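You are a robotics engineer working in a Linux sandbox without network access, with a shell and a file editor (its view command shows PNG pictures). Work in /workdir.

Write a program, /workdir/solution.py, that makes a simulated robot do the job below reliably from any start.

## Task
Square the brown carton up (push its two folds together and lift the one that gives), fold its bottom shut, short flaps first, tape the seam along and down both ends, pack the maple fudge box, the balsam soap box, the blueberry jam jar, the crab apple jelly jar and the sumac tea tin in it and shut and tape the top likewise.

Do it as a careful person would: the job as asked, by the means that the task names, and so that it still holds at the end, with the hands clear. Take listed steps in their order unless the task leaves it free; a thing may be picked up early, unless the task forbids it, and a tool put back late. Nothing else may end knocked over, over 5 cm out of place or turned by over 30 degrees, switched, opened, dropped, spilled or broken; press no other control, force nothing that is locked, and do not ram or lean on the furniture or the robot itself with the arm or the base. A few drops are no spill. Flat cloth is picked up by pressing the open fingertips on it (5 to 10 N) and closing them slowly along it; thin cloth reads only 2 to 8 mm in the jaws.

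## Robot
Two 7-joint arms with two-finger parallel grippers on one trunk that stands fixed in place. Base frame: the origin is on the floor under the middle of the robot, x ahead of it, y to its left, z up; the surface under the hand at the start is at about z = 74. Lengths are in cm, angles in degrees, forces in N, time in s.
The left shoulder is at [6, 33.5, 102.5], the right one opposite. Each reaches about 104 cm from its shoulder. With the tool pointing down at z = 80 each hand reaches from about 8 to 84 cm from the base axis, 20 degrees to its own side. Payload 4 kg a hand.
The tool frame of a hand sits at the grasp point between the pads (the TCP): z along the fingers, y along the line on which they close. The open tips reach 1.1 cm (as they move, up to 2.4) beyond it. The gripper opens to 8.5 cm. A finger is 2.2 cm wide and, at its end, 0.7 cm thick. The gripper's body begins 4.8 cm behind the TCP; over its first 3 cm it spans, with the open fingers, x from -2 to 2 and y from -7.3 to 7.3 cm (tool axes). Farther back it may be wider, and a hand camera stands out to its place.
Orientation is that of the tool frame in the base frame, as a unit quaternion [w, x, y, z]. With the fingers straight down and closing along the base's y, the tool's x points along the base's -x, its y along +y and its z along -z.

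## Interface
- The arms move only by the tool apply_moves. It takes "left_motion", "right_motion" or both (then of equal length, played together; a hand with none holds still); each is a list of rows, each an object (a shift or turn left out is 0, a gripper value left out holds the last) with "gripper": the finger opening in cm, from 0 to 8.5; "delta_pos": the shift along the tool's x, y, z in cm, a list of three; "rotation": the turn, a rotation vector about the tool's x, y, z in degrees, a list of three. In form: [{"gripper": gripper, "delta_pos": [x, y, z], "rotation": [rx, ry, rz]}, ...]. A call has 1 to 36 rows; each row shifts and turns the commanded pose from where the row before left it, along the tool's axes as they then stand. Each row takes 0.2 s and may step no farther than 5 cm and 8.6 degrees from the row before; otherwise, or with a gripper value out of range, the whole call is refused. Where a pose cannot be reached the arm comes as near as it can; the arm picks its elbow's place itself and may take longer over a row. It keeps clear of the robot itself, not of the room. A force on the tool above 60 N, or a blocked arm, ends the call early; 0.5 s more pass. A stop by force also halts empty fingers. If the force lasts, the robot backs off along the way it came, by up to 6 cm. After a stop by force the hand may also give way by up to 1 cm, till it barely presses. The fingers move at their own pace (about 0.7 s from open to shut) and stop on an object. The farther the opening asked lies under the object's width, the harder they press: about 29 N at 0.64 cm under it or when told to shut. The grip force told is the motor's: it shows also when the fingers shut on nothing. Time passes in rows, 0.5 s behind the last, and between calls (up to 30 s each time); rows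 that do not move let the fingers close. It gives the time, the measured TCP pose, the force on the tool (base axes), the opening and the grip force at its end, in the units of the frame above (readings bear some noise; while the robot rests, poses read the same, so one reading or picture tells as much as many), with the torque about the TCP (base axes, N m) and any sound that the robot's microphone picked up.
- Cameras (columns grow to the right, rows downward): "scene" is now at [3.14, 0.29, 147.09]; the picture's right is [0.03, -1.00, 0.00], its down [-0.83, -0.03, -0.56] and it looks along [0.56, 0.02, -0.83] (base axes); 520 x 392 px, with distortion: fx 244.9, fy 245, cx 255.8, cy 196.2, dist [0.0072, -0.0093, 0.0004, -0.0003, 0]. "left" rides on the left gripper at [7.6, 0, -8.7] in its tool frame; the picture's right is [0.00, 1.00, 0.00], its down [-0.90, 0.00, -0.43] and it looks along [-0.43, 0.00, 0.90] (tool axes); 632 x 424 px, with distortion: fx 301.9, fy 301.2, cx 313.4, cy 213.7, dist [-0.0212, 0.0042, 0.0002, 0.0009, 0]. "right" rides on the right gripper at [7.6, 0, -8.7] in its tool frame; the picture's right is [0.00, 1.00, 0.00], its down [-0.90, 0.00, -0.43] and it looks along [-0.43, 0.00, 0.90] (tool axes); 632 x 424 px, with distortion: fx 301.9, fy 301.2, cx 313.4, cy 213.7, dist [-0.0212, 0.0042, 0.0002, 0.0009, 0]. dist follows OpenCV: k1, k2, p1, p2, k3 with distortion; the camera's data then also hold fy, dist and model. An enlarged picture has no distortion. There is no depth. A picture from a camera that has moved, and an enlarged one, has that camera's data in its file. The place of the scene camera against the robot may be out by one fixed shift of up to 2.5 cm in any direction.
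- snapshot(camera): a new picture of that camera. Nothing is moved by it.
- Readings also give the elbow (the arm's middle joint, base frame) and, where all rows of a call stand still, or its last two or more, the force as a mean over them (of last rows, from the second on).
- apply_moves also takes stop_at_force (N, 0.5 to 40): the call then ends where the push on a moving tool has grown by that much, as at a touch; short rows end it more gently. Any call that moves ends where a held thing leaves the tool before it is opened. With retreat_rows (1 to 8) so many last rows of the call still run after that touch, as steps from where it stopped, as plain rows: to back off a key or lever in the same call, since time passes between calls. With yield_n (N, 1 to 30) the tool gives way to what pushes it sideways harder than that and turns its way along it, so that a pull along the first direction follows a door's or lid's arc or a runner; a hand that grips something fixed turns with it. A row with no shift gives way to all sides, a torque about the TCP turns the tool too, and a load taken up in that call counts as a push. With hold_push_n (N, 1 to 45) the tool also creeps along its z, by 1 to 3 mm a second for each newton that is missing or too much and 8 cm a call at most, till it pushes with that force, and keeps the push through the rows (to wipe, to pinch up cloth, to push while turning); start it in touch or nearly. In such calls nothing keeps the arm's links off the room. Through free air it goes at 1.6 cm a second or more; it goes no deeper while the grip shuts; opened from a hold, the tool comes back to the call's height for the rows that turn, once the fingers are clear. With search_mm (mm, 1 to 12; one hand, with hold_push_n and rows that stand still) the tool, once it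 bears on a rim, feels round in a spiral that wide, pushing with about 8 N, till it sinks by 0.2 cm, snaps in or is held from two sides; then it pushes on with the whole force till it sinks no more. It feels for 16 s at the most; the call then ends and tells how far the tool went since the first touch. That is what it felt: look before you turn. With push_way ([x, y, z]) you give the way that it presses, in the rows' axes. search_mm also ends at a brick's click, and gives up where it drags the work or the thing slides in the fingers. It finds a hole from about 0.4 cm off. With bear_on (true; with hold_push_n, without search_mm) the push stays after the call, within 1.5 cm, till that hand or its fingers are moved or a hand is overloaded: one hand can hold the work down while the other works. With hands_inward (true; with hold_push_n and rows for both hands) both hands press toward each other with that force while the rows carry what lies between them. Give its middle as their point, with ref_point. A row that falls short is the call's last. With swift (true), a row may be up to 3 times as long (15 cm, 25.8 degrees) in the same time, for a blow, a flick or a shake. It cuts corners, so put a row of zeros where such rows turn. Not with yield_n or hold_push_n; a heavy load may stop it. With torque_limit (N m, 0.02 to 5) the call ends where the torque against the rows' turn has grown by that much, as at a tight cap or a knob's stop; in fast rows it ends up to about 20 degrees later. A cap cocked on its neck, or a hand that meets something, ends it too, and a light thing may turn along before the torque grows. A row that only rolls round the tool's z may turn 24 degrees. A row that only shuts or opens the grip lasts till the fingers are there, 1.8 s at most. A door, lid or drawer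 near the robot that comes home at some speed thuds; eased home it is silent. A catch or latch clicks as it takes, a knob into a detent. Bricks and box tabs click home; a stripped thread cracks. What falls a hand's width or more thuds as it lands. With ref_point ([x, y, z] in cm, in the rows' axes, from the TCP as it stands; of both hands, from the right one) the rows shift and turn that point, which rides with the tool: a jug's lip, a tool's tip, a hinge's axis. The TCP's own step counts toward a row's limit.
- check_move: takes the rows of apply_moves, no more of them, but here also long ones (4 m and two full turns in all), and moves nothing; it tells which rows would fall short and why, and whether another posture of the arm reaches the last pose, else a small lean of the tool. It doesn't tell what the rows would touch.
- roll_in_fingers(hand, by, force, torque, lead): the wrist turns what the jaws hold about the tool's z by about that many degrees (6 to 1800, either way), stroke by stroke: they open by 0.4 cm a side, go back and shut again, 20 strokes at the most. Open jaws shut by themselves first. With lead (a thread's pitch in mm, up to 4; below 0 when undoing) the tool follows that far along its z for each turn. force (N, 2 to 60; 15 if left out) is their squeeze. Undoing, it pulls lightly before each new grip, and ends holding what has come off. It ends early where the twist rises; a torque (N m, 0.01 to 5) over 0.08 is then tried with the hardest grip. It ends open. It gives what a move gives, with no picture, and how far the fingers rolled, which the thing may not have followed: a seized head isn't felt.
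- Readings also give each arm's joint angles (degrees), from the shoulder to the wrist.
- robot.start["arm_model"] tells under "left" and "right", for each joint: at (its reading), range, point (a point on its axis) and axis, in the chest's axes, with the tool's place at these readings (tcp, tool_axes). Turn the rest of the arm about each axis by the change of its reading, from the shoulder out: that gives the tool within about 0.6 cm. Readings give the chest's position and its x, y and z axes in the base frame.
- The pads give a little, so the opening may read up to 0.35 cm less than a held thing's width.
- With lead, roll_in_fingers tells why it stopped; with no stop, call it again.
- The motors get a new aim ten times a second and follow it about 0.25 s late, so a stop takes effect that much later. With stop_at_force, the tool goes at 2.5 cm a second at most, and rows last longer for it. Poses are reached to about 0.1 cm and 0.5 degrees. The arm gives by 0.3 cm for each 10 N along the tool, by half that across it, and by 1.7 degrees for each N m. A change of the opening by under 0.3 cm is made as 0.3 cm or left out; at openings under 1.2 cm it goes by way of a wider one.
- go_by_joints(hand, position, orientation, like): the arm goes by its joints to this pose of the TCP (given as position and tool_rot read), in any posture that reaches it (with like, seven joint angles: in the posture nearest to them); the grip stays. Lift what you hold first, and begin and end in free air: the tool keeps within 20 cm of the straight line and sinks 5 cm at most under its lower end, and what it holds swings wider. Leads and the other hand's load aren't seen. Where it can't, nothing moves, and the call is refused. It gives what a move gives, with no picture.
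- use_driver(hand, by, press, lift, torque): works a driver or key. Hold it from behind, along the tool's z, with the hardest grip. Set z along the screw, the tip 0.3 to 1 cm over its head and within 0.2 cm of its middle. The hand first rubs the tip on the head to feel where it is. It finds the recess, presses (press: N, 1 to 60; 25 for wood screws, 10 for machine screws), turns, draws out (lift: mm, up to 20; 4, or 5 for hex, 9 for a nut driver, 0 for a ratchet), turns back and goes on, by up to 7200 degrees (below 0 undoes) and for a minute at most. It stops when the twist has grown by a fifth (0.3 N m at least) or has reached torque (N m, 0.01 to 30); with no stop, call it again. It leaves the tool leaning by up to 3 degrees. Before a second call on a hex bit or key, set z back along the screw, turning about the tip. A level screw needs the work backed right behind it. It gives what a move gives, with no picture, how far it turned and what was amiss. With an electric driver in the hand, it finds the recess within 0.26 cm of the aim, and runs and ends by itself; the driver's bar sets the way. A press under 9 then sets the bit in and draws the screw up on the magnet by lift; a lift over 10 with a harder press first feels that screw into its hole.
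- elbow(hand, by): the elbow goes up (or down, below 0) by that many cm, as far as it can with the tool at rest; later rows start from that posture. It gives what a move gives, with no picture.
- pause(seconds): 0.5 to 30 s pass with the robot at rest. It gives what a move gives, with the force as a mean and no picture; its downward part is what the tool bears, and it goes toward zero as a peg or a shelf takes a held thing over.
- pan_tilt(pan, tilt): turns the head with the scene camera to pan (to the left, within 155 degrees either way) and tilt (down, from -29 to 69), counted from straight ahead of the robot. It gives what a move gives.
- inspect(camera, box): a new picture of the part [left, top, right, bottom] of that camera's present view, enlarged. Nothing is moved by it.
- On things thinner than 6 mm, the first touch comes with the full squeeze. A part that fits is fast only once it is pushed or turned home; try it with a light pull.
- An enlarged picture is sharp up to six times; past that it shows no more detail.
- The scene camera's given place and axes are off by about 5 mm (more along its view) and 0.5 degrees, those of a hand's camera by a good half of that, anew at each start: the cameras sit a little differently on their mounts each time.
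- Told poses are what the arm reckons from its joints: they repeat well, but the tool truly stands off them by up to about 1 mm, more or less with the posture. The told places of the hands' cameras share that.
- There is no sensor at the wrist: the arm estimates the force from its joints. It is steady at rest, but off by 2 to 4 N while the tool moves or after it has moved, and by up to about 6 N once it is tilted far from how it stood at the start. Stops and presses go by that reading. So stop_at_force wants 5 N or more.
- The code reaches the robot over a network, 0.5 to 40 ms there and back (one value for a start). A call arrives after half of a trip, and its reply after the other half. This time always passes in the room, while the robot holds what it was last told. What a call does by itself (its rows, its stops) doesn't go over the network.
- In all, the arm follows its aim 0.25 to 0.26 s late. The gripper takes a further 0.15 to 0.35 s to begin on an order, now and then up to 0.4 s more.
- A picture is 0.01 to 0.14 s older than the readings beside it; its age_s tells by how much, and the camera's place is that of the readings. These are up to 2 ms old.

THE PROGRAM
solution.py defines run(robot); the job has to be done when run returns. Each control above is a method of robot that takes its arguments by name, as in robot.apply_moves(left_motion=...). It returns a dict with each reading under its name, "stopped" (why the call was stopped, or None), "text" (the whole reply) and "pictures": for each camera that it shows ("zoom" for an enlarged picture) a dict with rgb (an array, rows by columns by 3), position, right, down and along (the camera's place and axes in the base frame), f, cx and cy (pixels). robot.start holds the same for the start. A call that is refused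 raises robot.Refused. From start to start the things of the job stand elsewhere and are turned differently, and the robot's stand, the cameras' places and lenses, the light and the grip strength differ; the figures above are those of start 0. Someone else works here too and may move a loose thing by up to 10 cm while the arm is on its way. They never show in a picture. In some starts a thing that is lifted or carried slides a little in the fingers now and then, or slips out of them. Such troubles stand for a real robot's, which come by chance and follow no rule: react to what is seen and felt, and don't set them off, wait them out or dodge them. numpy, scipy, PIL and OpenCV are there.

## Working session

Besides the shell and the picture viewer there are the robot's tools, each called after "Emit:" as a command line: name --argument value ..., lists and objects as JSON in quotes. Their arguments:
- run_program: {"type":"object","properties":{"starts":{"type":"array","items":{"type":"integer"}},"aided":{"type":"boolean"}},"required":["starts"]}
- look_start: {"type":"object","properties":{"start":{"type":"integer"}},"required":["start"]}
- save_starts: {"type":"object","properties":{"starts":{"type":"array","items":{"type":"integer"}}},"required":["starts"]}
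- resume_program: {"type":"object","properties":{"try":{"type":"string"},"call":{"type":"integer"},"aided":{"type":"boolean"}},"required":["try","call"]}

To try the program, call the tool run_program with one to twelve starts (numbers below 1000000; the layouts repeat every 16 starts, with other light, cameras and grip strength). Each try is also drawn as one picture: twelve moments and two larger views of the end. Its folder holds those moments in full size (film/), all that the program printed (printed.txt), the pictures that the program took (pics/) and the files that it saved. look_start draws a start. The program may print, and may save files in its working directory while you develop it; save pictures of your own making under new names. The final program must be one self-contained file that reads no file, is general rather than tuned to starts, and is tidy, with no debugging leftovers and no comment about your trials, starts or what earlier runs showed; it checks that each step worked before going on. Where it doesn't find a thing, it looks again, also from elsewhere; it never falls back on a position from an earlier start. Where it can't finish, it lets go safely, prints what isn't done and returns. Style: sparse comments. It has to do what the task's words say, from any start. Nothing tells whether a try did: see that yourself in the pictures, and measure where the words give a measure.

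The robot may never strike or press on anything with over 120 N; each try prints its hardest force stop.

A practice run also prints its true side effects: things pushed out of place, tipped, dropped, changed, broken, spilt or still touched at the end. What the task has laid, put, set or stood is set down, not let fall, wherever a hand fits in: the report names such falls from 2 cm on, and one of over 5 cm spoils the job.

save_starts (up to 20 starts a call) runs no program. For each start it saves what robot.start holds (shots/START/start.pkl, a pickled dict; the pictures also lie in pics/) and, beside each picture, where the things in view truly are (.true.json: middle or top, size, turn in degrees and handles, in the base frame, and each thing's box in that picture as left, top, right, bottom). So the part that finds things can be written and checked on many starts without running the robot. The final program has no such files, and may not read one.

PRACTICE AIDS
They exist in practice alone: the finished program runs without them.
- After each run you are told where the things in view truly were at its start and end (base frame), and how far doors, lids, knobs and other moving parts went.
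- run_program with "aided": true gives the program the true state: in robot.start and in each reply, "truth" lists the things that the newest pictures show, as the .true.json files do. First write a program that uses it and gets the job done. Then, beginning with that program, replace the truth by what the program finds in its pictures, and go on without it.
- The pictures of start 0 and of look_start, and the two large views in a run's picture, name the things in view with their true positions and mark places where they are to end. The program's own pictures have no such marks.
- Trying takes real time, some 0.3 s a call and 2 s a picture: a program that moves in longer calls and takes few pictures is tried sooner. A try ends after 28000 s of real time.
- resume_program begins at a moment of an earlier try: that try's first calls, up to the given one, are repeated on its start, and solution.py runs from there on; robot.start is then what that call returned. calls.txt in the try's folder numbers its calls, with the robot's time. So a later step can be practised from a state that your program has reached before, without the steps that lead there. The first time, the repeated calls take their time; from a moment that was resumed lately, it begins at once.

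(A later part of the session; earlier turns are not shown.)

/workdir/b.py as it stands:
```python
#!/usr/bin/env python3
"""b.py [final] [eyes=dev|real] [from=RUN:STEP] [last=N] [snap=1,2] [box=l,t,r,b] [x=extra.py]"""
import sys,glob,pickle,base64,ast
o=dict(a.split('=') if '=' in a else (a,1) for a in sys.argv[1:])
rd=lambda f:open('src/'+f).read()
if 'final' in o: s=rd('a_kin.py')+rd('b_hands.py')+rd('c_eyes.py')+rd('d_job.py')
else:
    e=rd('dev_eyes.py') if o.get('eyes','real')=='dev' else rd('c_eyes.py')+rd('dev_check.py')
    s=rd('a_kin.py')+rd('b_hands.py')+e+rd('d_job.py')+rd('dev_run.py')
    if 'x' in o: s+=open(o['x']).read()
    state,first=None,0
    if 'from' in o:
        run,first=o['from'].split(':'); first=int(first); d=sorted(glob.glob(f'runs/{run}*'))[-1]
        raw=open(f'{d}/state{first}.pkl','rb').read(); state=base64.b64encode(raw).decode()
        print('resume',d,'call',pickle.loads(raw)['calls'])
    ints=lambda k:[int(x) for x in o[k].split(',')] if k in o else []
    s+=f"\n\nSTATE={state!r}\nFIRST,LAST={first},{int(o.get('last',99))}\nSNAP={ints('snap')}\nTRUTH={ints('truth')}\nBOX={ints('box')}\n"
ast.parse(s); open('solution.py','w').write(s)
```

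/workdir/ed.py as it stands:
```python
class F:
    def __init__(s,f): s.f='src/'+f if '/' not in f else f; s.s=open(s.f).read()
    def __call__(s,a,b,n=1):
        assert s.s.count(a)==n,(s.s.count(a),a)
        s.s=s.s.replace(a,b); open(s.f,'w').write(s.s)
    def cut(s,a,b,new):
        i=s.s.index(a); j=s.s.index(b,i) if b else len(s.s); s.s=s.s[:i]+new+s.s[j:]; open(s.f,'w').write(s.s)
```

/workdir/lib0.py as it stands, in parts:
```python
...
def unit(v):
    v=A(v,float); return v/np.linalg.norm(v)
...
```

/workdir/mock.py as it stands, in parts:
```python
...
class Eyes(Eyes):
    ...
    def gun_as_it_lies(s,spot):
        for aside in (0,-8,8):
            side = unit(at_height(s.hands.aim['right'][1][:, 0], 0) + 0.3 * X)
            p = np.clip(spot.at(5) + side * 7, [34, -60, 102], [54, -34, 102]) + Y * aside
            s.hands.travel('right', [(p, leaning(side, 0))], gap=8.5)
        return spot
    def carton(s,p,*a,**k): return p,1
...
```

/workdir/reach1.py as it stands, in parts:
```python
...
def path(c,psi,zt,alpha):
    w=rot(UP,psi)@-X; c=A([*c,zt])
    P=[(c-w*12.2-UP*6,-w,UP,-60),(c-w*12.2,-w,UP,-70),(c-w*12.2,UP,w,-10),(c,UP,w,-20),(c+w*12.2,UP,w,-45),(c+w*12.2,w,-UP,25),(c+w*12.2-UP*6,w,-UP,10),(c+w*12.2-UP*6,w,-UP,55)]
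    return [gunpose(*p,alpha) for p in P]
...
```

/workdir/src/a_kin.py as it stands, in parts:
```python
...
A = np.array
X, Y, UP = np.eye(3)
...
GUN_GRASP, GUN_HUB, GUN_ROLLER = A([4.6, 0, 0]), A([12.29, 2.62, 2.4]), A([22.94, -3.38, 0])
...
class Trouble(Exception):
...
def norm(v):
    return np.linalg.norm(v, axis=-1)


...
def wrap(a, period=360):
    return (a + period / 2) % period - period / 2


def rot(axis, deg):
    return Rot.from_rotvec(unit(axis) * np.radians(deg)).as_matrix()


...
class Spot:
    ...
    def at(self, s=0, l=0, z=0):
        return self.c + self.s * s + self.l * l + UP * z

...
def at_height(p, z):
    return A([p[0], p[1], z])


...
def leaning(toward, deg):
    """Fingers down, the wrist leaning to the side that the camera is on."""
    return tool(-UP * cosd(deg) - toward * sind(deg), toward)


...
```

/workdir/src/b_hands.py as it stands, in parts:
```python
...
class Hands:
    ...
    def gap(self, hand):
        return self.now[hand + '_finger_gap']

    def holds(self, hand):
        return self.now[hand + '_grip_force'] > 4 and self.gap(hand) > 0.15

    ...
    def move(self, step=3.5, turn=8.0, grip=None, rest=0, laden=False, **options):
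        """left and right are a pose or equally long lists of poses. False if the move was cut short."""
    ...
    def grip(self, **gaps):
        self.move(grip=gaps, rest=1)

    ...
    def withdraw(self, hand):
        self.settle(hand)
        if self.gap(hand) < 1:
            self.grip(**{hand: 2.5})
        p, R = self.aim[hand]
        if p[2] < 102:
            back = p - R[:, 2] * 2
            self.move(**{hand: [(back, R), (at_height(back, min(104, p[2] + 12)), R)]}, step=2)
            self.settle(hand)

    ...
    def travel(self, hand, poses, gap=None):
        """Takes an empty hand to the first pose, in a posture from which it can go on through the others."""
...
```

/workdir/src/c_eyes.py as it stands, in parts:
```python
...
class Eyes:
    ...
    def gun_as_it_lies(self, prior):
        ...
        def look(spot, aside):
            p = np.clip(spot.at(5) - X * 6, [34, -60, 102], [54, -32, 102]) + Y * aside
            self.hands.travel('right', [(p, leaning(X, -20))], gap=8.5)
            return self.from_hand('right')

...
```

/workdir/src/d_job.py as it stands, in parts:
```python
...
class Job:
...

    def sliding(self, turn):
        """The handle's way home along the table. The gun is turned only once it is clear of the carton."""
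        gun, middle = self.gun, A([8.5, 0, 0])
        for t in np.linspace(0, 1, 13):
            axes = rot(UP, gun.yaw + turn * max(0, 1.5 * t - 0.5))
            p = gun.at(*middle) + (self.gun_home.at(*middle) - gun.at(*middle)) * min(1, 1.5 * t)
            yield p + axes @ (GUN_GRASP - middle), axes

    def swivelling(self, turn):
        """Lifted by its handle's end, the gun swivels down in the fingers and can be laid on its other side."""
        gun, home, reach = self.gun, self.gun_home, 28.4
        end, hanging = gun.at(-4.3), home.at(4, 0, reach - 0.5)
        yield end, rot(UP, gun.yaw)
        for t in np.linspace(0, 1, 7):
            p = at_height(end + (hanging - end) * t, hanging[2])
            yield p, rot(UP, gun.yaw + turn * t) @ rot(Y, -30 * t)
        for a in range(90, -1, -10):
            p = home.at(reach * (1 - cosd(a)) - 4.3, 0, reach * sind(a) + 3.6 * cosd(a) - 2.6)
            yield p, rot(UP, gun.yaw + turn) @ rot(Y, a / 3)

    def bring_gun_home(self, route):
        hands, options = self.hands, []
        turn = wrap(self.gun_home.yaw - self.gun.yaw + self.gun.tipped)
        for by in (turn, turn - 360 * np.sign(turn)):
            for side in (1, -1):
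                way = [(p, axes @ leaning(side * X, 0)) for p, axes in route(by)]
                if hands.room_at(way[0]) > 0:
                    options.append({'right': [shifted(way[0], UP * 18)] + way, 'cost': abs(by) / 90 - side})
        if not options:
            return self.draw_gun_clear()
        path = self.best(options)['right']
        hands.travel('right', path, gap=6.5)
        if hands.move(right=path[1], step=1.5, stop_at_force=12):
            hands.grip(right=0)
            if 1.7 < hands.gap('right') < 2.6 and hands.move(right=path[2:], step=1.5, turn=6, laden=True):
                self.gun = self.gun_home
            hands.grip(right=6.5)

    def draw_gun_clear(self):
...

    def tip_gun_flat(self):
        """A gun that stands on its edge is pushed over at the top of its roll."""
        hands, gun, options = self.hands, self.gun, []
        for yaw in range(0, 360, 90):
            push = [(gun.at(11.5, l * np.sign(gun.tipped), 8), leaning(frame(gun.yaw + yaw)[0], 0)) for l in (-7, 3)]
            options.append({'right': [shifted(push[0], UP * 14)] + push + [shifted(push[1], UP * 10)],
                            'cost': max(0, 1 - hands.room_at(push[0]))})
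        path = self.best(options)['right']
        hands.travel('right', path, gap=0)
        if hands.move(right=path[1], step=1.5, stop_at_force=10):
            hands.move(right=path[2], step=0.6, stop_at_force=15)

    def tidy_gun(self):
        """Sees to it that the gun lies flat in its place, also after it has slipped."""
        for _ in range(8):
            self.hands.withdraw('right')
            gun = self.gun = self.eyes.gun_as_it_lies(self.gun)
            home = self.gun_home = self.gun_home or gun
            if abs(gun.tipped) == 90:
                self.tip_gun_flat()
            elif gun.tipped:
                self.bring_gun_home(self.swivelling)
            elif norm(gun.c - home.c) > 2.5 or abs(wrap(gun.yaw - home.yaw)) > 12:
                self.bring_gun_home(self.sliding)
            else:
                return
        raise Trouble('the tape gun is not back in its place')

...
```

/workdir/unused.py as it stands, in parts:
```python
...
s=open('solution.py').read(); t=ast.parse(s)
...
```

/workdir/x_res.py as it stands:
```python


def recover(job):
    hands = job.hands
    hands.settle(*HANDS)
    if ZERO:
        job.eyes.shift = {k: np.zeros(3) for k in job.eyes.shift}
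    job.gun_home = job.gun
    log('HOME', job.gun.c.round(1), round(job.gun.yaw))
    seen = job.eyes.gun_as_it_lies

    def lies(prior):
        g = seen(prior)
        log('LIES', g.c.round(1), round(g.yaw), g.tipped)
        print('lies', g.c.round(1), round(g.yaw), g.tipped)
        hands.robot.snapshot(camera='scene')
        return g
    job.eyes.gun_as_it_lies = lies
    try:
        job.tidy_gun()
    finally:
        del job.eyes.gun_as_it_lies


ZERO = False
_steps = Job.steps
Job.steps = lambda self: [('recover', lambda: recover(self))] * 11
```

View /workdir/v/m.png

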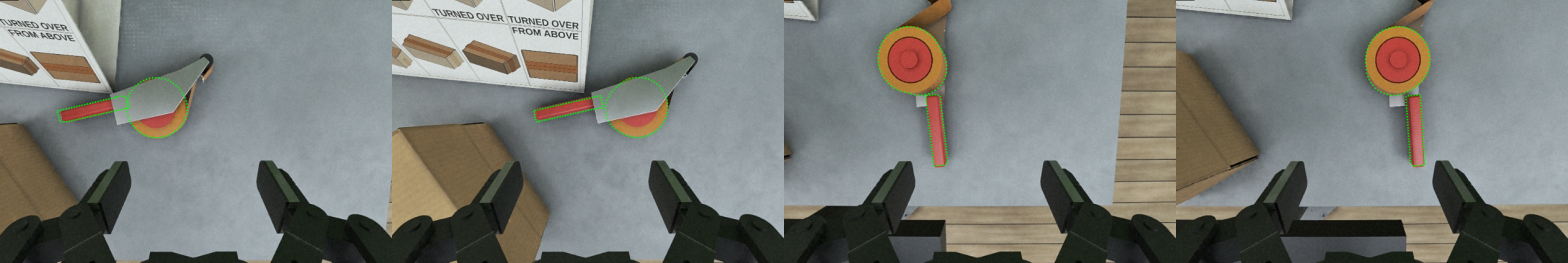

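Emit:
resume_program --try "063_start73" --call 183 --aided true

```text
start 73: the program ran to its end; ended at 492 s after 46 calls; force stops 0; side effects: gift carton back bottom is still touched; gift carton front bottom is still touched; picture: runs/065_start73/film.png
truly, at the start (base frame, cm): brown carton middle [45.2, -6.0, 74.2], turned -97.0 degrees; maple fudge box middle [39.0, 21.6, 75.7], turned -175.0 degrees; brown carton inside top [40.7, -5.4, 82.8], turned -97.0 degrees; balsam soap box middle [46.8, 12.6, 75.4], turned -97.0 degrees; blueberry jam jar middle [25.6, 8.4, 77.0], turned 78.0 degrees; crab apple jelly jar middle [28.0, 23.1, 77.0], turned -141.0 degrees; sumac tea tin middle [58.6, 10.9, 77.1], turned -121.0 degrees; brown carton left wall middle [45.6, -2.5, 74.9], turned to 2.0 degrees (shut 90.0, open 0.0); brown carton left top flap middle [54.5, -3.5, 74.9], turned to 0.0 degrees (shut 90.0, open 0.0); brown carton left bottom flap middle [36.6, -1.4, 74.9], turned to 0.0 degrees (shut 90.0, open 0.0); brown carton front top flap middle [54.5, -7.1, 74.2], turned to 0.0 degrees (shut 90.0, open 0.0); brown carton back wall middle [43.2, -22.8, 75.2], turned to 178.0 degrees (shut 90.0, open 0.0); brown carton front bottom flap middle [35.8, -4.9, 74.2], turned to 0.0 degrees (shut 90.0, open 0.0); brown carton back top flap middle [52.5, -23.9, 75.2], turned to 0.0 degrees (shut 90.0, open 0.0); brown carton back bottom flap middle [33.9, -21.7, 75.2], turned to 0.0 degrees (shut 90.0, open 0.0); carton leaflet middle [71.6, -18.0, 87.3], turned -106.0 degrees
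truly, at the end (base frame, cm): brown carton middle [37.0, 5.0, 87.6], turned -149.0 degrees; maple fudge box middle [39.0, 21.6, 75.7], turned -175.0 degrees; brown carton inside top [41.5, -2.5, 92.1], turned -149.0 degrees; balsam soap box middle [53.9, 23.3, 75.4], turned -96.0 degrees; blueberry jam jar middle [25.1, 12.0, 77.0], turned 79.0 degrees; crab apple jelly jar middle [28.0, 23.1, 77.0], turned -141.0 degrees; sumac tea tin middle [65.9, 14.2, 77.1], turned -122.0 degrees; brown carton right bottom flap middle [34.5, -6.8, 92.3], turned to 90.0 degrees (shut 90.0, open 0.0); brown carton right wall middle [30.7, -8.9, 87.6], turned to 87.7 degrees (shut 90.0, open 0.0); brown carton back bottom flap middle [43.2, -6.6, 92.7], turned to 90.3 degrees (shut 90.0, open 0.0); brown carton front bottom flap middle [39.2, 1.3, 92.7], turned to 90.3 degrees (shut 90.0, open 0.0); brown carton back wall middle [45.4, -10.3, 87.6], turned to 92.3 degrees (shut 90.0, open 0.0); brown carton right top flap middle [30.7, -8.9, 78.7], turned to -0.0 degrees (shut 90.0, open 0.0); brown carton left bottom flap middle [47.9, 1.5, 92.3], turned to 90.0 degrees (shut 90.0, open 0.0); brown carton back top flap middle [45.4, -10.3, 78.3], turned to -0.1 degrees (shut 90.0, open 0.0); brown carton front top flap middle [37.1, 4.9, 78.3], turned to 1.3 degrees (shut 90.0, open 0.0)
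truly, parts that move: brown carton left wall turns from 90 (shut) to 0 (open) degrees: 2 at the start, 2 to 91.4 on the way, 87.7 at the end; brown carton left top flap turns from 90 (shut) to 0 (open) degrees: 0 at the start, 0 to 0 on the way, 0 at the end; brown carton left bottom flap turns from 90 (shut) to 0 (open) degrees: 0 at the start, 0 to 134.8 on the way, 90 at the end; brown carton front top flap turns from 90 (shut) to 0 (open) degrees: 0 at the start, 0 to 1.6 on the way, 1.3 at the end; brown carton back wall turns from 90 (shut) to 0 (open) degrees: 178 at the start, 88.6 to 178 on the way, 92.3 at the end; brown carton front bottom flap turns from 90 (shut) to 0 (open) degrees: 0 at the start, -3.4 to 90.3 on the way, 90.3 at the end; brown carton back top flap turns from 90 (shut) to 0 (open) degrees: 0 at the start, -1.2 to 0.9 on the way, -0.1 at the end; brown carton back bottom flap turns from 90 (shut) to 0 (open) degrees: 0 at the start, 0 to 90.3 on the way, 90.3 at the end
lies [57.3 -4.3 76.8] 220 0
lies [ 54.3 -15.9  76.8] 219 0
lies [ 29.9 -44.9  76.8] 9 0
done; calls 206 cpu 16
```

```bash
cd /workdir && cut -c1-170 $(ls -d runs/*_start73 | tail -1)/log.txt | grep -v " look:"
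```

```text
=== step 6 recover after call 161
HOME [ 29.8 -45.   76.8] 8
162 t398 withdraw:368 appl r[54.0,-26.0,104.0] F[-2,0,-1] g8.5/0   
EYE 171 gun_as_it_lies [57.3, -4.3] 220 err [0.15, -0.11, -0.0] 0.5 score 0.83
LIES [57.3 -4.3 76.8] 220 0
173 t416 drag:343 appl r[47.5,-24.0,102.0] F[0,-1,0] g0.0/31   
174 t419 drag:343 appl r[49.5,-15.3,94.4] F[2,0,1] g0.0/32   
175 t424 drag:344 appl r[49.4,-15.3,82.8] F[2,-1,1] g0.0/32   
176 t426 drag:345 appl r[49.4,-15.3,82.4] F[0,-1,9] g0.0/29   
177 t432 drag:346 appl r[46.3,-26.8,82.4] F[2,1,9] g0.0/29   
178 t433 drag:348 appl r[46.3,-26.8,86.0] F[2,-1,0] g0.0/32   
179 t434 withdraw:364 appl r[46.3,-26.8,86.0] F[2,-1,0] g2.5/0   
180 t436 withdraw:368 appl r[46.1,-27.6,98.0] F[0,1,0] g2.5/0   
EYE 187 gun_as_it_lies [54.3, -15.9] 219 err [0.14, -0.25, -0.0] 0.4 score 0.87
LIES [ 54.3 -15.9  76.8] 219 0
189 t450 bring_gun_home:1710 appl r[44.4,-24.0,102.0] F[-1,-1,0] g6.5/0   
190 t453 bring_gun_home:1710 go_b r[57.1,-1.0,122.0] F[2,0,1] g6.5/0   q[-44, 28, -84, 105, -18, 4, -40] 
191 t456 bring_gun_home:1710 go_b r[71.9,-14.1,118.1] F[1,-2,1] g6.5/0   q[-33, 39, -81, 97, -75, -38, -32] 
192 t460 bring_gun_home:1710 go_b r[50.8,-18.8,94.7] F[0,0,-1] g6.5/0   q[-22, 54, -83, 89, -127, -85, -23] 
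193 t468 bring_gun_home:1711 appl r[50.8,-18.8,76.9] F[0,0,0] g6.5/0   
194 t469 bring_gun_home:1712 appl r[50.8,-18.8,76.9] F[1,1,0] g2.2/39   
195 t477 bring_gun_home:1713 appl r[34.8,-41.8,76.9] F[0,1,0] g2.2/39   
196 t479 bring_gun_home:1713 appl r[34.4,-44.3,76.9] F[0,2,0] g2.2/40   
197 t481 bring_gun_home:1715 appl r[34.4,-44.3,76.9] F[0,2,0] g6.5/0   
198 t483 withdraw:368 appl r[34.4,-44.3,89.0] F[0,-1,0] g6.5/0   
EYE 205 gun_as_it_lies [29.9, -44.9] 9 err [0.21, -0.08, -0.0] 1.0 score 0.87
LIES [ 29.9 -44.9  76.8] 9 0
```

```bash
cd /workdir && ls runs/057_start71/*.pkl | tr '\n' ' '; sed 's/ZERO = False/ZERO = True/' x_res.py > x_res0.py; ./b.py from=057_start71:10 last=10 x=x_res0.py
```

```text
runs/057_start71/data.pkl runs/057_start71/state0.pkl runs/057_start71/state1.pkl runs/057_start71/state10.pkl runs/057_start71/state100.pkl runs/057_start71/state2.pkl runs/057_start71/state3.pkl runs/057_start71/state4.pkl runs/057_start71/state5.pkl runs/057_start71/state6.pkl runs/057_start71/state7.pkl runs/057_start71/state8.pkl runs/057_start71/state9.pkl resume runs/057_start71 call 333
```

Emit:
resume_program --try "060_start87" --call 352 --aided true

```text
start 87: the program ran to its end; ended at 930 s after 66 calls; force stops 0; side effects: gift carton back top is still touched; gift carton front top is still touched; picture: runs/066_start87/film.png
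truly, at the start (base frame, cm): brown carton middle [42.0, -9.5, 74.2], turned -90.0 degrees; maple fudge box middle [49.1, 7.8, 75.7], turned -24.0 degrees; brown carton inside top [37.5, -9.5, 82.8], turned -90.0 degrees; balsam soap box middle [48.7, 28.8, 75.4], turned -76.0 degrees; blueberry jam jar middle [61.5, 16.0, 77.0], turned -51.0 degrees; crab apple jelly jar middle [28.8, 28.1, 77.0], turned 13.0 degrees; sumac tea tin middle [28.4, 7.9, 77.1], turned -94.0 degrees; brown carton front top flap middle [51.4, -9.5, 74.2], turned to 0.0 degrees (shut 90.0, open 0.0); brown carton left top flap middle [51.0, -6.0, 74.9], turned to 0.0 degrees (shut 90.0, open 0.0); brown carton back top flap middle [51.4, -26.5, 75.2], turned to 0.0 degrees (shut 90.0, open 0.0); brown carton left wall middle [42.0, -6.0, 74.9], turned to 2.0 degrees (shut 90.0, open 0.0); brown carton back wall middle [42.0, -26.5, 75.2], turned to 178.0 degrees (shut 90.0, open 0.0); brown carton left bottom flap middle [33.0, -6.0, 74.9], turned to 0.0 degrees (shut 90.0, open 0.0); brown carton front bottom flap middle [32.6, -9.5, 74.2], turned to 0.0 degrees (shut 90.0, open 0.0); brown carton back bottom flap middle [32.6, -26.5, 75.2], turned to 0.0 degrees (shut 90.0, open 0.0); carton leaflet middle [82.9, -18.0, 87.3], turned -90.0 degrees
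truly, at the end (base frame, cm): brown carton middle [43.4, -0.3, 79.2], turned 22.0 degrees; maple fudge box middle [40.5, -10.7, 76.5], turned 22.0 degrees; brown carton inside top [46.6, -8.3, 74.8], turned 22.0 degrees; balsam soap box middle [54.2, -5.3, 76.1], turned -158.0 degrees; blueberry jam jar middle [47.9, -7.7, 77.3], turned -29.0 degrees; brown carton left top flap middle [39.6, -11.0, 83.9], turned to 90.0 degrees (shut 90.0, open 0.0); brown carton left wall middle [35.7, -12.8, 79.2], turned to 87.7 degrees (shut 90.0, open 0.0); brown carton front top flap middle [45.0, -4.3, 84.3], turned to 90.3 degrees (shut 90.0, open 0.0); brown carton back top flap middle [48.9, -12.1, 84.3], turned to 90.3 degrees (shut 90.0, open 0.0); brown carton left bottom flap middle [39.6, -11.0, 74.5], turned to 89.7 degrees (shut 90.0, open 0.0); brown carton back wall middle [50.5, -16.1, 79.2], turned to 92.3 degrees (shut 90.0, open 0.0); brown carton front bottom flap middle [45.0, -4.3, 74.2], turned to 90.0 degrees (shut 90.0, open 0.0); red tape gun middle [43.7, -52.8, 76.9], turned 5.0 degrees; carton leaflet middle [82.9, -18.0, 87.3], turned -90.0 degrees
truly, parts that move: brown carton front top flap turns from 90 (shut) to 0 (open) degrees: 0 at the start, -0.6 to 90.3 on the way, 90.3 at the end; brown carton left top flap turns from 90 (shut) to 0 (open) degrees: 0 at the start, 0 to 129.2 on the way, 90 at the end; brown carton back top flap turns from 90 (shut) to 0 (open) degrees: 0 at the start, -0.4 to 90.3 on the way, 90.3 at the end; brown carton left wall turns from 90 (shut) to 0 (open) degrees: 2 at the start, 2 to 89.9 on the way, 87.7 at the end; brown carton back wall turns from 90 (shut) to 0 (open) degrees: 178 at the start, 90.1 to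 178 on the way, 92.3 at the end; brown carton left bottom flap turns from 90 (shut) to 0 (open) degrees: 0 at the start, 0 to 136.8 on the way, 89.7 at the end; brown carton front bottom flap turns from 90 (shut) to 0 (open) degrees: 0 at the start, -2.9 to 90.3 on the way, 90 at the end; brown carton back bottom flap turns from 90 (shut) to 0 (open) degrees: 0 at the start, -0.1 to 90.3 on the way, 90 at the end
lies [ 45.8 -36.5  76.8] -68 90
lies [ 48.8 -35.3  76.8] -47 90
lies [ 51.5 -32.9  76.8] -22 90
lies [ 52.2 -31.3  76.8] -15 0
lies [ 35.4 -54.9  76.8] 6 0
done; calls 398 cpu 25
```

```bash
cd /workdir && cut -c1-170 $(ls -d runs/*_start87 | tail -1)/log.txt | grep -v " look:"
```

```text
=== step 10 recover after call 333
HOME [ 35.3 -55.3  76.8] 5
EYE 340 gun_as_it_lies tipped 90 [45.8, -36.5] -68 err [0.02, 1.4, -0.0] 1.8 score 0.52
LIES [ 45.8 -36.5  76.8] -68 90
342 t815 tip_gun_flat:1736 appl r[41.5,-33.1,102.0] F[-2,-1,1] g0.0/35   
343 t818 tip_gun_flat:1736 appl r[43.5,-49.7,98.8] F[1,2,-1] g0.0/35   
344 t824 tip_gun_flat:1737 appl r[43.4,-49.8,84.8] F[2,-1,0] g0.0/34   
345 t829 tip_gun_flat:1738 appl r[52.7,-46.0,84.7] F[-1,0,0] g0.0/35   
346 t830 withdraw:364 appl r[52.7,-46.0,84.7] F[-1,0,1] g2.5/0   
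347 t832 withdraw:368 appl r[52.7,-46.1,96.8] F[0,-1,1] g2.5/0   
EYE 354 gun_as_it_lies tipped 90 [48.8, -35.3] -47 err [0.29, 1.62, -0.0] 1.6 score 0.54
LIES [ 48.8 -35.3  76.8] -47 90
356 t844 tip_gun_flat:1736 appl r[46.1,-30.8,102.1] F[-1,-1,0] g0.0/35   
357 t846 tip_gun_flat:1736 appl r[51.5,-48.6,98.8] F[0,1,2] g0.0/36   
358 t852 tip_gun_flat:1737 appl r[51.4,-48.5,84.8] F[2,0,4] g0.0/35   
359 t857 tip_gun_flat:1738 appl r[58.8,-41.7,84.8] F[-2,-1,2] g0.0/36   
360 t858 withdraw:364 appl r[58.8,-41.7,84.8] F[-2,-1,2] g2.5/0   
361 t860 withdraw:368 appl r[58.8,-41.7,96.8] F[0,-1,0] g2.5/0   
EYE 368 gun_as_it_lies tipped 90 [51.5, -32.9] -22 err [0.37, 1.76, -0.0] 1.0 score 0.57
LIES [ 51.5 -32.9  76.8] -22 90
370 t872 tip_gun_flat:1736 appl r[49.9,-26.8,102.0] F[-2,0,0] g0.0/35   
371 t874 tip_gun_flat:1736 appl r[59.5,-43.7,98.8] F[-1,-1,1] g0.0/35   
372 t880 tip_gun_flat:1737 appl r[59.6,-43.6,84.8] F[1,0,0] g0.0/35   
373 t885 tip_gun_flat:1738 appl r[63.3,-34.3,84.8] F[-1,-2,1] g0.0/36   
374 t886 withdraw:364 appl r[63.3,-34.3,84.8] F[-1,-2,1] g2.5/0   
375 t888 withdraw:368 appl r[63.3,-34.3,96.8] F[1,0,1] g2.5/0   
EYE 382 gun_as_it_lies [52.2, -31.3] -15 err [0.23, 0.42, -0.0] 0.8 score 0.83
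LIES [ 52.2 -31.3  76.8] -15 0
384 t901 bring_gun_home:1710 appl r[51.1,-24.6,102.0] F[-2,0,0] g6.5/0   
385 t902 bring_gun_home:1710 appl r[56.8,-32.6,94.8] F[0,1,2] g6.5/0   
386 t910 bring_gun_home:1711 appl r[56.7,-32.5,76.8] F[2,1,1] g6.5/0   
387 t912 bring_gun_home:1712 appl r[56.7,-32.4,76.8] F[0,0,-1] g2.2/44   
388 t918 bring_gun_home:1713 appl r[39.8,-54.9,76.8] F[0,2,1] g2.2/43   
389 t919 bring_gun_home:1715 appl r[39.9,-54.9,76.8] F[0,1,2] g6.5/0   
390 t921 withdraw:368 appl r[39.8,-55.0,88.8] F[0,0,0] g6.5/0   
EYE 397 gun_as_it_lies [35.4, -54.9] 6 err [0.47, 0.27, -0.0] 0.6 score 0.86
LIES [ 35.4 -54.9  76.8] 6 0
```

```bash
cd /workdir && cat > e1.py <<'E'
from ed import *
f=F('d_job.py')
f.cut("    def sliding(self, turn):","    def swivelling(self, turn):",'''    def sliding(self, turn):
        """The way home along the table. A gun that stands on its edge is held by its roll and tipped over there."""
        gun, middle, side = self.gun, A([8.5, 0, 0]), np.sign(self.gun.tipped)
        grasp, foot = A([12, 0, 5.7]) if side else GUN_GRASP, A([0, 2.8 * side, -2.6])
        for t in np.linspace(0, 1, 13):
            axes = rot(UP, gun.yaw + turn * max(0, 1.5 * t - 0.5))
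            p = gun.at(*middle) + (self.gun_home.at(*middle) - gun.at(*middle)) * min(1, 1.5 * t)
            yield p + axes @ (grasp - middle), axes
        for tilt in (rot(X, -side * a) for a in range(15, 46, 15) if side):
            yield p + axes @ (foot + tilt @ (grasp - foot) - middle), axes @ tilt

''')
f("self.gun.yaw + self.gun.tipped)","self.gun.yaw + 180 * (self.gun.tipped == 180))")
f("    def bring_gun_home(self, route):\n        hands, options = self.hands, []\n        turn = wrap(self.gun_home.yaw - self.gun.yaw + 180 * (self.gun.tipped == 180))\n",
"""    def bring_gun_home(self):
        hands, options = self.hands, []
        route, reversed_by = (self.swivelling, 180) if self.gun.tipped == 180 else (self.sliding, 0)
        turn = wrap(self.gun_home.yaw - self.gun.yaw + reversed_by)
""")
f("""        hands.travel('right', path, gap=6.5)
        if hands.move(right=path[1], step=1.5, stop_at_force=12):
            hands.grip(right=0)
            if 1.7 < hands.gap('right') < 2.6 and hands.move(right=path[2:], step=1.5, turn=6, laden=True):
                self.gun = self.gun_home
            hands.grip(right=6.5)
""","""        hands.travel('right', path, gap=8.5)
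        if hands.move(right=path[1], step=1.5, stop_at_force=12):
            hands.grip(right=1.5)
            if hands.holds('right') and hands.move(right=path[2:], step=1.5, turn=6, laden=True):
                self.gun = self.gun_home
            hands.grip(right=8.5)
""")
f.cut("    def tip_gun_flat(self):","    def tidy_gun(self):","")
f.cut("            if abs(gun.tipped) == 90:","        raise Trouble('the tape gun is not back","""            if not gun.tipped and norm(gun.c - home.c) < 2.5 and abs(wrap(gun.yaw - home.yaw)) < 12:
                return
            self.bring_gun_home()
""")
f=F('b_hands.py')
f("back = p - R[:, 2] * 2","back = p - R[:, 2] * (5 if R[2, 2] < -0.6 else 2)")
E
python3 e1.py; ./b.py from=057_start71:10 last=10 x=x_res0.py
```

```text
resume runs/057_start71 call 333
```

Emit:
resume_program --try "060_start87" --call 352 --aided true

```text
start 87: the program ran to its end; ended at 872 s after 35 calls; force stops 0; side effects: gift carton back top is still touched; gift carton front top is still touched; picture: runs/067_start87/film.png
truly, at the start (base frame, cm): brown carton middle [42.0, -9.5, 74.2], turned -90.0 degrees; maple fudge box middle [49.1, 7.8, 75.7], turned -24.0 degrees; brown carton inside top [37.5, -9.5, 82.8], turned -90.0 degrees; balsam soap box middle [48.7, 28.8, 75.4], turned -76.0 degrees; blueberry jam jar middle [61.5, 16.0, 77.0], turned -51.0 degrees; crab apple jelly jar middle [28.8, 28.1, 77.0], turned 13.0 degrees; sumac tea tin middle [28.4, 7.9, 77.1], turned -94.0 degrees; brown carton front top flap middle [51.4, -9.5, 74.2], turned to 0.0 degrees (shut 90.0, open 0.0); brown carton left top flap middle [51.0, -6.0, 74.9], turned to 0.0 degrees (shut 90.0, open 0.0); brown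 carton back top flap middle [51.4, -26.5, 75.2], turned to 0.0 degrees (shut 90.0, open 0.0); brown carton left wall middle [42.0, -6.0, 74.9], turned to 2.0 degrees (shut 90.0, open 0.0); brown carton back wall middle [42.0, -26.5, 75.2], turned to 178.0 degrees (shut 90.0, open 0.0); brown carton left bottom flap middle [33.0, -6.0, 74.9], turned to 0.0 degrees (shut 90.0, open 0.0); brown carton front bottom flap middle [32.6, -9.5, 74.2], turned to 0.0 degrees (shut 90.0, open 0.0); brown carton back bottom flap middle [32.6, -26.5, 75.2], turned to 0.0 degrees (shut 90.0, open 0.0); carton leaflet middle [82.9, -18.0, 87.3], turned -90.0 degrees
truly, at the end (base frame, cm): brown carton middle [43.4, -0.3, 79.2], turned 22.0 degrees; brown carton left top flap middle [39.6, -11.0, 83.9], turned to 90.0 degrees (shut 90.0, open 0.0); brown carton left wall middle [35.7, -12.8, 79.2], turned to 87.7 degrees (shut 90.0, open 0.0); brown carton front top flap middle [45.0, -4.3, 84.3], turned to 90.3 degrees (shut 90.0, open 0.0); brown carton back top flap middle [48.9, -12.1, 84.3], turned to 90.3 degrees (shut 90.0, open 0.0); brown carton back wall middle [50.5, -16.1, 79.2], turned to 92.3 degrees (shut 90.0, open 0.0); brown carton right top flap middle [54.3, -5.4, 83.9], turned to 90.0 degrees (shut 90.0, open 0.0); brown carton right wall middle [58.2, -3.6, 79.2], turned to 87.7 degrees (shut 90.0, open 0.0); red tape gun middle [43.6, -53.0, 76.9], turned 5.0 degrees; carton leaflet middle [82.9, -18.0, 87.3], turned -90.0 degrees
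truly, parts that move: brown carton front top flap turns from 90 (shut) to 0 (open) degrees: 0 at the start, 0 to 90.3 on the way, 90.3 at the end; brown carton left top flap turns from 90 (shut) to 0 (open) degrees: 0 at the start, 0 to 90 on the way, 90 at the end; brown carton back top flap turns from 90 (shut) to 0 (open) degrees: 0 at the start, 0 to 90.3 on the way, 90.3 at the end; brown carton left wall turns from 90 (shut) to 0 (open) degrees: 2 at the start, 2 to 87.7 on the way, 87.7 at the end; brown carton back wall turns from 90 (shut) to 0 (open) degrees: 178 at the start, 92.3 to 178 on the way, 92.3 at the end; brown carton left bottom flap turns from 90 (shut) to 0 (open) degrees: 0 at the start, 0 to 0 on the way, 0 at the end; brown carton front bottom flap turns from 90 (shut) to 0 (open) degrees: 0 at the start, 0 to 0 on the way, 0 at the end; brown carton back bottom flap turns from 90 (shut) to 0 (open) degrees: 0 at the start, 0 to 90 on the way, 90 at the end
lies [ 45.8 -36.5  76.8] -68 90
lies [ 35.8 -51.4  76.8] 13 0
lies [ 35.3 -55.   76.8] 6 0
done; calls 367 cpu 13
```

```bash
cd /workdir && cut -c1-170 $(ls -d runs/*_start87 | tail -1)/log.txt | grep -v " look:"
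```

```text
=== step 10 recover after call 333
HOME [ 35.3 -55.3  76.8] 5
EYE 340 gun_as_it_lies tipped 90 [45.8, -36.5] -68 err [0.04, 1.36, -0.0] 1.8 score 0.52
LIES [ 45.8 -36.5  76.8] -68 90
342 t815 bring_gun_home:1714 appl r[50.1,-47.6,100.4] F[0,0,1] g8.5/0   
343 t823 bring_gun_home:1715 appl r[50.0,-47.6,82.4] F[1,-1,3] g8.5/0   
344 t825 bring_gun_home:1716 appl r[50.0,-47.6,82.4] F[2,-2,2] g5.9/43   
345 t832 bring_gun_home:1717 appl r[46.4,-47.6,82.0] F[1,-1,-3] g5.8/41   
346 t833 bring_gun_home:1719 appl r[46.5,-47.5,82.0] F[1,1,0] g8.5/0   
347 t835 withdraw:368 appl r[46.1,-44.0,94.0] F[3,0,0] g8.5/0   
EYE 353 gun_as_it_lies [35.8, -51.4] 13 err [0.52, 0.38, -0.0] 0.9 score 0.89
LIES [ 35.8 -51.4  76.8] 13 0
355 t848 bring_gun_home:1714 appl r[40.2,-50.3,94.8] F[1,-1,0] g8.5/0   
356 t856 bring_gun_home:1715 appl r[40.3,-50.4,76.8] F[0,1,2] g8.5/0   
357 t858 bring_gun_home:1716 appl r[40.3,-50.4,76.8] F[1,0,2] g2.2/43   
358 t861 bring_gun_home:1717 appl r[40.0,-55.0,76.8] F[0,1,1] g2.2/43   
359 t862 bring_gun_home:1719 appl r[40.0,-55.0,76.8] F[0,0,1] g8.5/0   
360 t864 withdraw:368 appl r[40.0,-55.0,88.8] F[-1,0,1] g8.5/0   
EYE 366 gun_as_it_lies [35.3, -55.0] 6 err [0.46, 0.39, -0.0] 0.8 score 0.87
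LIES [ 35.3 -55.   76.8] 6 0
```

```bash
cd /workdir && cat > e1.py <<'E'
from ed import *
f=F('b_hands.py')
f("back = p - R[:, 2] * (5 if R[2, 2] < -0.6 else 2)","back = p - R[:, 2] * 4")
f=F('./mock.py')
f.cut("            side = unit(at_height(s.hands.aim","        return spot","""            p = np.clip(spot.at(5) - X * 6, [34, -60, 102], [54, -32, 102]) + Y * aside
            s.hands.travel('right', [(p, leaning(X, -20))], gap=8.5)
""")
E
python3 e1.py; cat mall.sh; nproc; time sh mall.sh 2>&1 | cut -c1-200; awk 'length>120' src/[abcd]_*.py; python3 unused.py; ./b.py from=063_start71:6 last=6 x=x_res.py
```

```text
(python3 mock.py 0 1 2 3 4 5 6 7 > /tmp/a.txt & python3 mock.py 8 9 10 11 12 13 14 15 > /tmp/b.txt; wait; cat /tmp/a.txt /tmp/b.txt)
2
0 ok work [48. -9.] 21 cant [(0, 15.0), (0, 11.1)] calls 296 rows 2084 swings 46 T~773 cpu 25 suma[41, 0]>[56, 18] blue[52, 8]>[66, 16] bals[66, 4]>[68, 27] flat+4.4
     taping the top {'low': 4.9} 
1 ok work [45.6 -6.8] 25 cant [(0, 1.9), (10, 1.7)] calls 302 rows 2076 swings 49 T~787 cpu 25 mapl[46, -2]>[41, 19] suma[54, -11]>[65, 10] crab[32, -8]>[53, 19] blue[21, -5]>[33, 28]
     taping the bottom {'post': 2.4, 'leaf': 1.8} 
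     taping the top {'post': 2.4, 'low': 4.9, 'leaf': 1.7} 
2 ok work [48. -9.] 21 cant [(0, 13.3), (0, 9.4)] calls 269 rows 1935 swings 43 T~716 cpu 25 bals[62, 13]>[60, 19]
     taping the top {'low': 4.9} 
3 ok work [46.5 -7.7] 23 cant [(0, 2.5), (8, 1.7)] calls 269 rows 1913 swings 43 T~711 cpu 23 bals[60, 12]>[64, 15]
     taping the bottom {'post': 2.7} 
     packing {'room': 4.9} ('left', 4, [24.0, 19.0, 77.0], [0.1, 0.2, -1.0], ['put_in', 'pick', 'grip'])
     taping the top {'post': 2.7, 'low': 4.9, 'leaf': 1.6} 
4 ok work [47.  -8.1] 22 cant [(0, 5.3), (2, 2.2)] calls 302 rows 2082 swings 46 T~777 cpu 23 suma[44, 0]>[31, 9] bals[58, 2]>[66, 13] blue[35, 0]>[43, 25] mapl[46, 14]>[54, 20]
     taping the bottom {'post': 2.9} 
     taping the top {'post': 2.9, 'low': 4.9} 
5 ok work [48.5 -9.5] 20 cant [(0, 5.8), (0, 1.9)] calls 267 rows 1924 swings 41 T~704 cpu 22 bals[65, -1]>[69, 20]
     taping the top {'low': 4.9, 'leaf': 1.9} 
6 ok work [47.  -8.1] 22 cant [(0, 8.7), (0, 4.8)] calls 277 rows 1987 swings 39 T~715 cpu 22 bals[58, 16]>[66, 17] blue[47, 15]>[38, 17]
     taping the bottom {'post': 2.9} 
     taping the top {'post': 2.9, 'low': 4.9} 
7 ok work [47.  -8.1] 22 cant [(0, 5.7), (0, 1.8)] calls 266 rows 1927 swings 41 T~704 cpu 22 mapl[49, 8]>[40, 16]
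     taping the bottom {'post': 2.9} 
     packing {'room': 3.4} ('left', 4, [29.0, 28.0, 77.0], [0.1, 0.4, -0.9], ['put_in', 'pick', 'grip'])
     taping the top {'post': 2.9, 'low': 4.9, 'leaf': 1.8} 
8 ok work [46.1 -7.2] 24 cant [(0, 1.9), (10, 1.9)] calls 289 rows 2021 swings 45 T~753 cpu 27 suma[52, -2]>[63, 15] bals[61, 3]>[60, 26] mapl[51, 16]>[48, 21]
     taping the bottom {'post': 2.5, 'leaf': 1.8} 
     taping the top {'post': 2.5, 'low': 4.9, 'leaf': 1.9} 
9 ok work [41.  -2.4] 32 cant [(6, 2.5), (16, 2.1)] calls 306 rows 1960 swings 64 T~825 cpu 26 bals[47, 13]>[53, 24] suma[59, 11]>[61, 15] blue[26, 8]>[25, 13] flat+5.2
     folding the first short flap {'room': 1.2} ('left', 4, [33.0, -8.0, 80.0], [0.3, -0.8, -0.5], ['go'])
     taping the bottom {'post': 1.3} 
     taping the top {'post': 1.3, 'low': 4.9} 
10 ok work [48. -9.] 21 cant [(0, 14.7), (0, 10.8)] calls 290 rows 2031 swings 45 T~755 cpu 25 suma[53, -4]>[56, 18] blue[40, -1]>[40, 26] bals[62, 8]>[68, 15]
     taping the top {'low': 4.9} 
11 ok work [46.1 -7.2] 24 cant [(0, 2.5), (10, 2.0)] calls 278 rows 1971 swings 47 T~744 cpu 23 crab[38, 16]>[34, 18] flat+1.7
     folding the first short flap {'room': 4.6} ('left', 4, [36.0, -7.0, 80.0], [0.3, -0.8, -0.5], ['go'])
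     taping the bottom {'post': 2.5} 
     packing {'room': 3.1} ('left', 4, [30.0, 29.0, 77.0], [-0.0, -0.2, -1.0], ['put_in', 'pick', 'grip'])
     taping the top {'post': 2.5, 'low': 4.9, 'leaf': 1.9} 
12 ok work [40.5 -1.9] 32 cant [(6, 2.2), (16, 1.1)] calls 282 rows 1912 swings 51 T~750 cpu 24 crab[49, 12]>[56, 19] mapl[41, 22]>[68, 28]
     taping the bottom {'post': 1.2, 'room': 4.5} ('left', 7, [32.0, 11.0, 104.0], [0.2, -0.4, -0.9], ['go'])
     taping the top {'post': 1.2, 'low': 4.9, 'leaf': 1.0} 
13 ok work [47.  -8.1] 22 cant [(0, 2.8), (8, 1.7)] calls 279 rows 1989 swings 45 T~740 cpu 21 bals[47, 1]>[58, 18] suma[38, 4]>[43, 26]
     taping the bottom {'post': 2.9} 
     taping the top {'post': 2.9, 'low': 4.9, 'leaf': 1.6} 
14 ok work [42.4 -3.7] 29 cant [(4, 1.9), (14, 2.0)] calls 265 rows 1791 swings 60 T~751 cpu 23
     folding the first short flap {'room': 3.5} ('left', 4, [34.0, -9.0, 80.0], [0.3, -0.8, -0.5], ['go'])
     taping the bottom {'post': 1.5, 'leaf': 1.9} 
     packing {'room': 2.2} ('left', 4, [28.0, 32.0, 77.0], [0.0, 0.4, -0.9], ['put_in', 'pick', 'grip'])
     taping the top {'post': 1.5, 'low': 4.9, 'leaf': 1.9} 
15 ok work [47.  -8.1] 22 cant [(0, 12.6), (0, 9.1)] calls 264 rows 1919 swings 44 T~713 cpu 23 flat+0.6
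     taping the bottom {'post': 2.9} 
     taping the top {'post': 2.9, 'low': 4.9} 
unused local keep {'T'}
unused local peek {'v'}
unused def __getattr__
unused global _steps
resume runs/063_start71 call 125
real	3m13.107s
user	6m18.229s
sys	0m0.845s
```

Emit:
resume_program --try "063_start71" --call 189

```text
start 71: the program ran to its end; ended at 491 s after 46 calls; force stops 0; side effects: gift carton back bottom is still touched; gift carton front bottom is still touched; picture: runs/068_start71/film.png
truly, at the start (base frame, cm): brown carton middle [42.0, -9.5, 74.2], turned -90.0 degrees; maple fudge box middle [49.1, 7.8, 75.7], turned -24.0 degrees; brown carton inside top [37.5, -9.5, 82.8], turned -90.0 degrees; balsam soap box middle [48.7, 28.8, 75.4], turned -76.0 degrees; blueberry jam jar middle [61.5, 16.0, 77.0], turned -51.0 degrees; crab apple jelly jar middle [28.8, 28.1, 77.0], turned 13.0 degrees; sumac tea tin middle [28.4, 7.9, 77.1], turned -94.0 degrees; brown carton left wall middle [42.0, -6.0, 74.9], turned to 2.0 degrees (shut 90.0, open 0.0); brown carton left top flap middle [51.0, -6.0, 74.9], turned to 0.0 degrees (shut 90.0, open 0.0); brown carton front top flap middle [51.4, -9.5, 74.2], turned to 0.0 degrees (shut 90.0, open 0.0); brown carton left bottom flap middle [33.0, -6.0, 74.9], turned to 0.0 degrees (shut 90.0, open 0.0); brown carton front bottom flap middle [32.6, -9.5, 74.2], turned to 0.0 degrees (shut 90.0, open 0.0); brown carton back wall middle [42.0, -26.5, 75.2], turned to 178.0 degrees (shut 90.0, open 0.0); brown carton back top flap middle [51.4, -26.5, 75.2], turned to 0.0 degrees (shut 90.0, open 0.0); brown carton back bottom flap middle [32.6, -26.5, 75.2], turned to 0.0 degrees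 (shut 90.0, open 0.0); carton leaflet middle [82.9, -18.0, 87.3], turned -90.0 degrees
truly, at the end (base frame, cm): brown carton middle [43.8, -0.1, 87.6], turned -157.0 degrees; maple fudge box middle [40.1, 15.9, 75.7], turned -24.0 degrees; brown carton inside top [47.1, -8.1, 92.1], turned -157.0 degrees; balsam soap box middle [48.7, 28.8, 75.4], turned -76.0 degrees; blueberry jam jar middle [61.5, 16.0, 77.0], turned -51.0 degrees; crab apple jelly jar middle [28.8, 28.1, 77.0], turned 13.0 degrees; sumac tea tin middle [28.4, 7.9, 77.1], turned -94.0 degrees; brown carton right bottom flap middle [39.6, -11.4, 92.3], turned to 90.0 degrees (shut 90.0, open 0.0); brown carton right wall middle [35.6, -12.9, 87.6], turned to 87.7 degrees (shut 90.0, open 0.0); brown carton back bottom flap middle [48.2, -12.4, 92.7], turned to 90.3 degrees (shut 90.0, open 0.0); brown carton front bottom flap middle [45.5, -4.0, 92.7], turned to 90.3 degrees (shut 90.0, open 0.0); brown carton back wall middle [49.9, -16.3, 87.6], turned to 92.3 degrees (shut 90.0, open 0.0); brown carton right top flap middle [35.6, -12.9, 78.7], turned to -0.0 degrees (shut 90.0, open 0.0); brown carton left bottom flap middle [54.0, -5.0, 92.3], turned to 90.0 degrees (shut 90.0, open 0.0); brown carton back top flap middle [49.8, -16.3, 78.3], turned to 0.6 degrees (shut 90.0, open 0.0); brown carton front top flap middle [43.9, -0.2, 78.3], turned to 1.4 degrees (shut 90.0, open 0.0)
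truly, parts that move: brown carton left wall turns from 90 (shut) to 0 (open) degrees: 2 at the start, 2 to 90.5 on the way, 87.7 at the end; brown carton left top flap turns from 90 (shut) to 0 (open) degrees: 0 at the start, 0 to 0 on the way, 0 at the end; brown carton front top flap turns from 90 (shut) to 0 (open) degrees: 0 at the start, 0 to 1.4 on the way, 1.4 at the end; brown carton left bottom flap turns from 90 (shut) to 0 (open) degrees: 0 at the start, 0 to 135 on the way, 90 at the end; brown carton front bottom flap turns from 90 (shut) to 0 (open) degrees: 0 at the start, -3.2 to 90.3 on the way, 90.3 at the end; brown carton back wall turns from 90 (shut) to 0 (open) degrees: 178 at the start, 89.6 to 178 on the way, 92.3 at the end; brown carton back top flap turns from 90 (shut) to 0 (open) degrees: 0 at the start, -0.2 to 1.3 on the way, 0.6 at the end; brown carton back bottom flap turns from 90 (shut) to 0 (open) degrees: 0 at the start, 0 to 90.3 on the way, 90.3 at the end
lies [ 68.2 -16.6  76.8] 196 0
lies [ 62.3 -27.3  76.8] 195 0
lies [ 35.3 -55.2  76.8] 6 0
done; calls 170 cpu 11
```

```bash
cd /workdir && rm -rf src_068 && cp -r src src_068 && ./b.py eyes=real
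```

```text
(no output)
```

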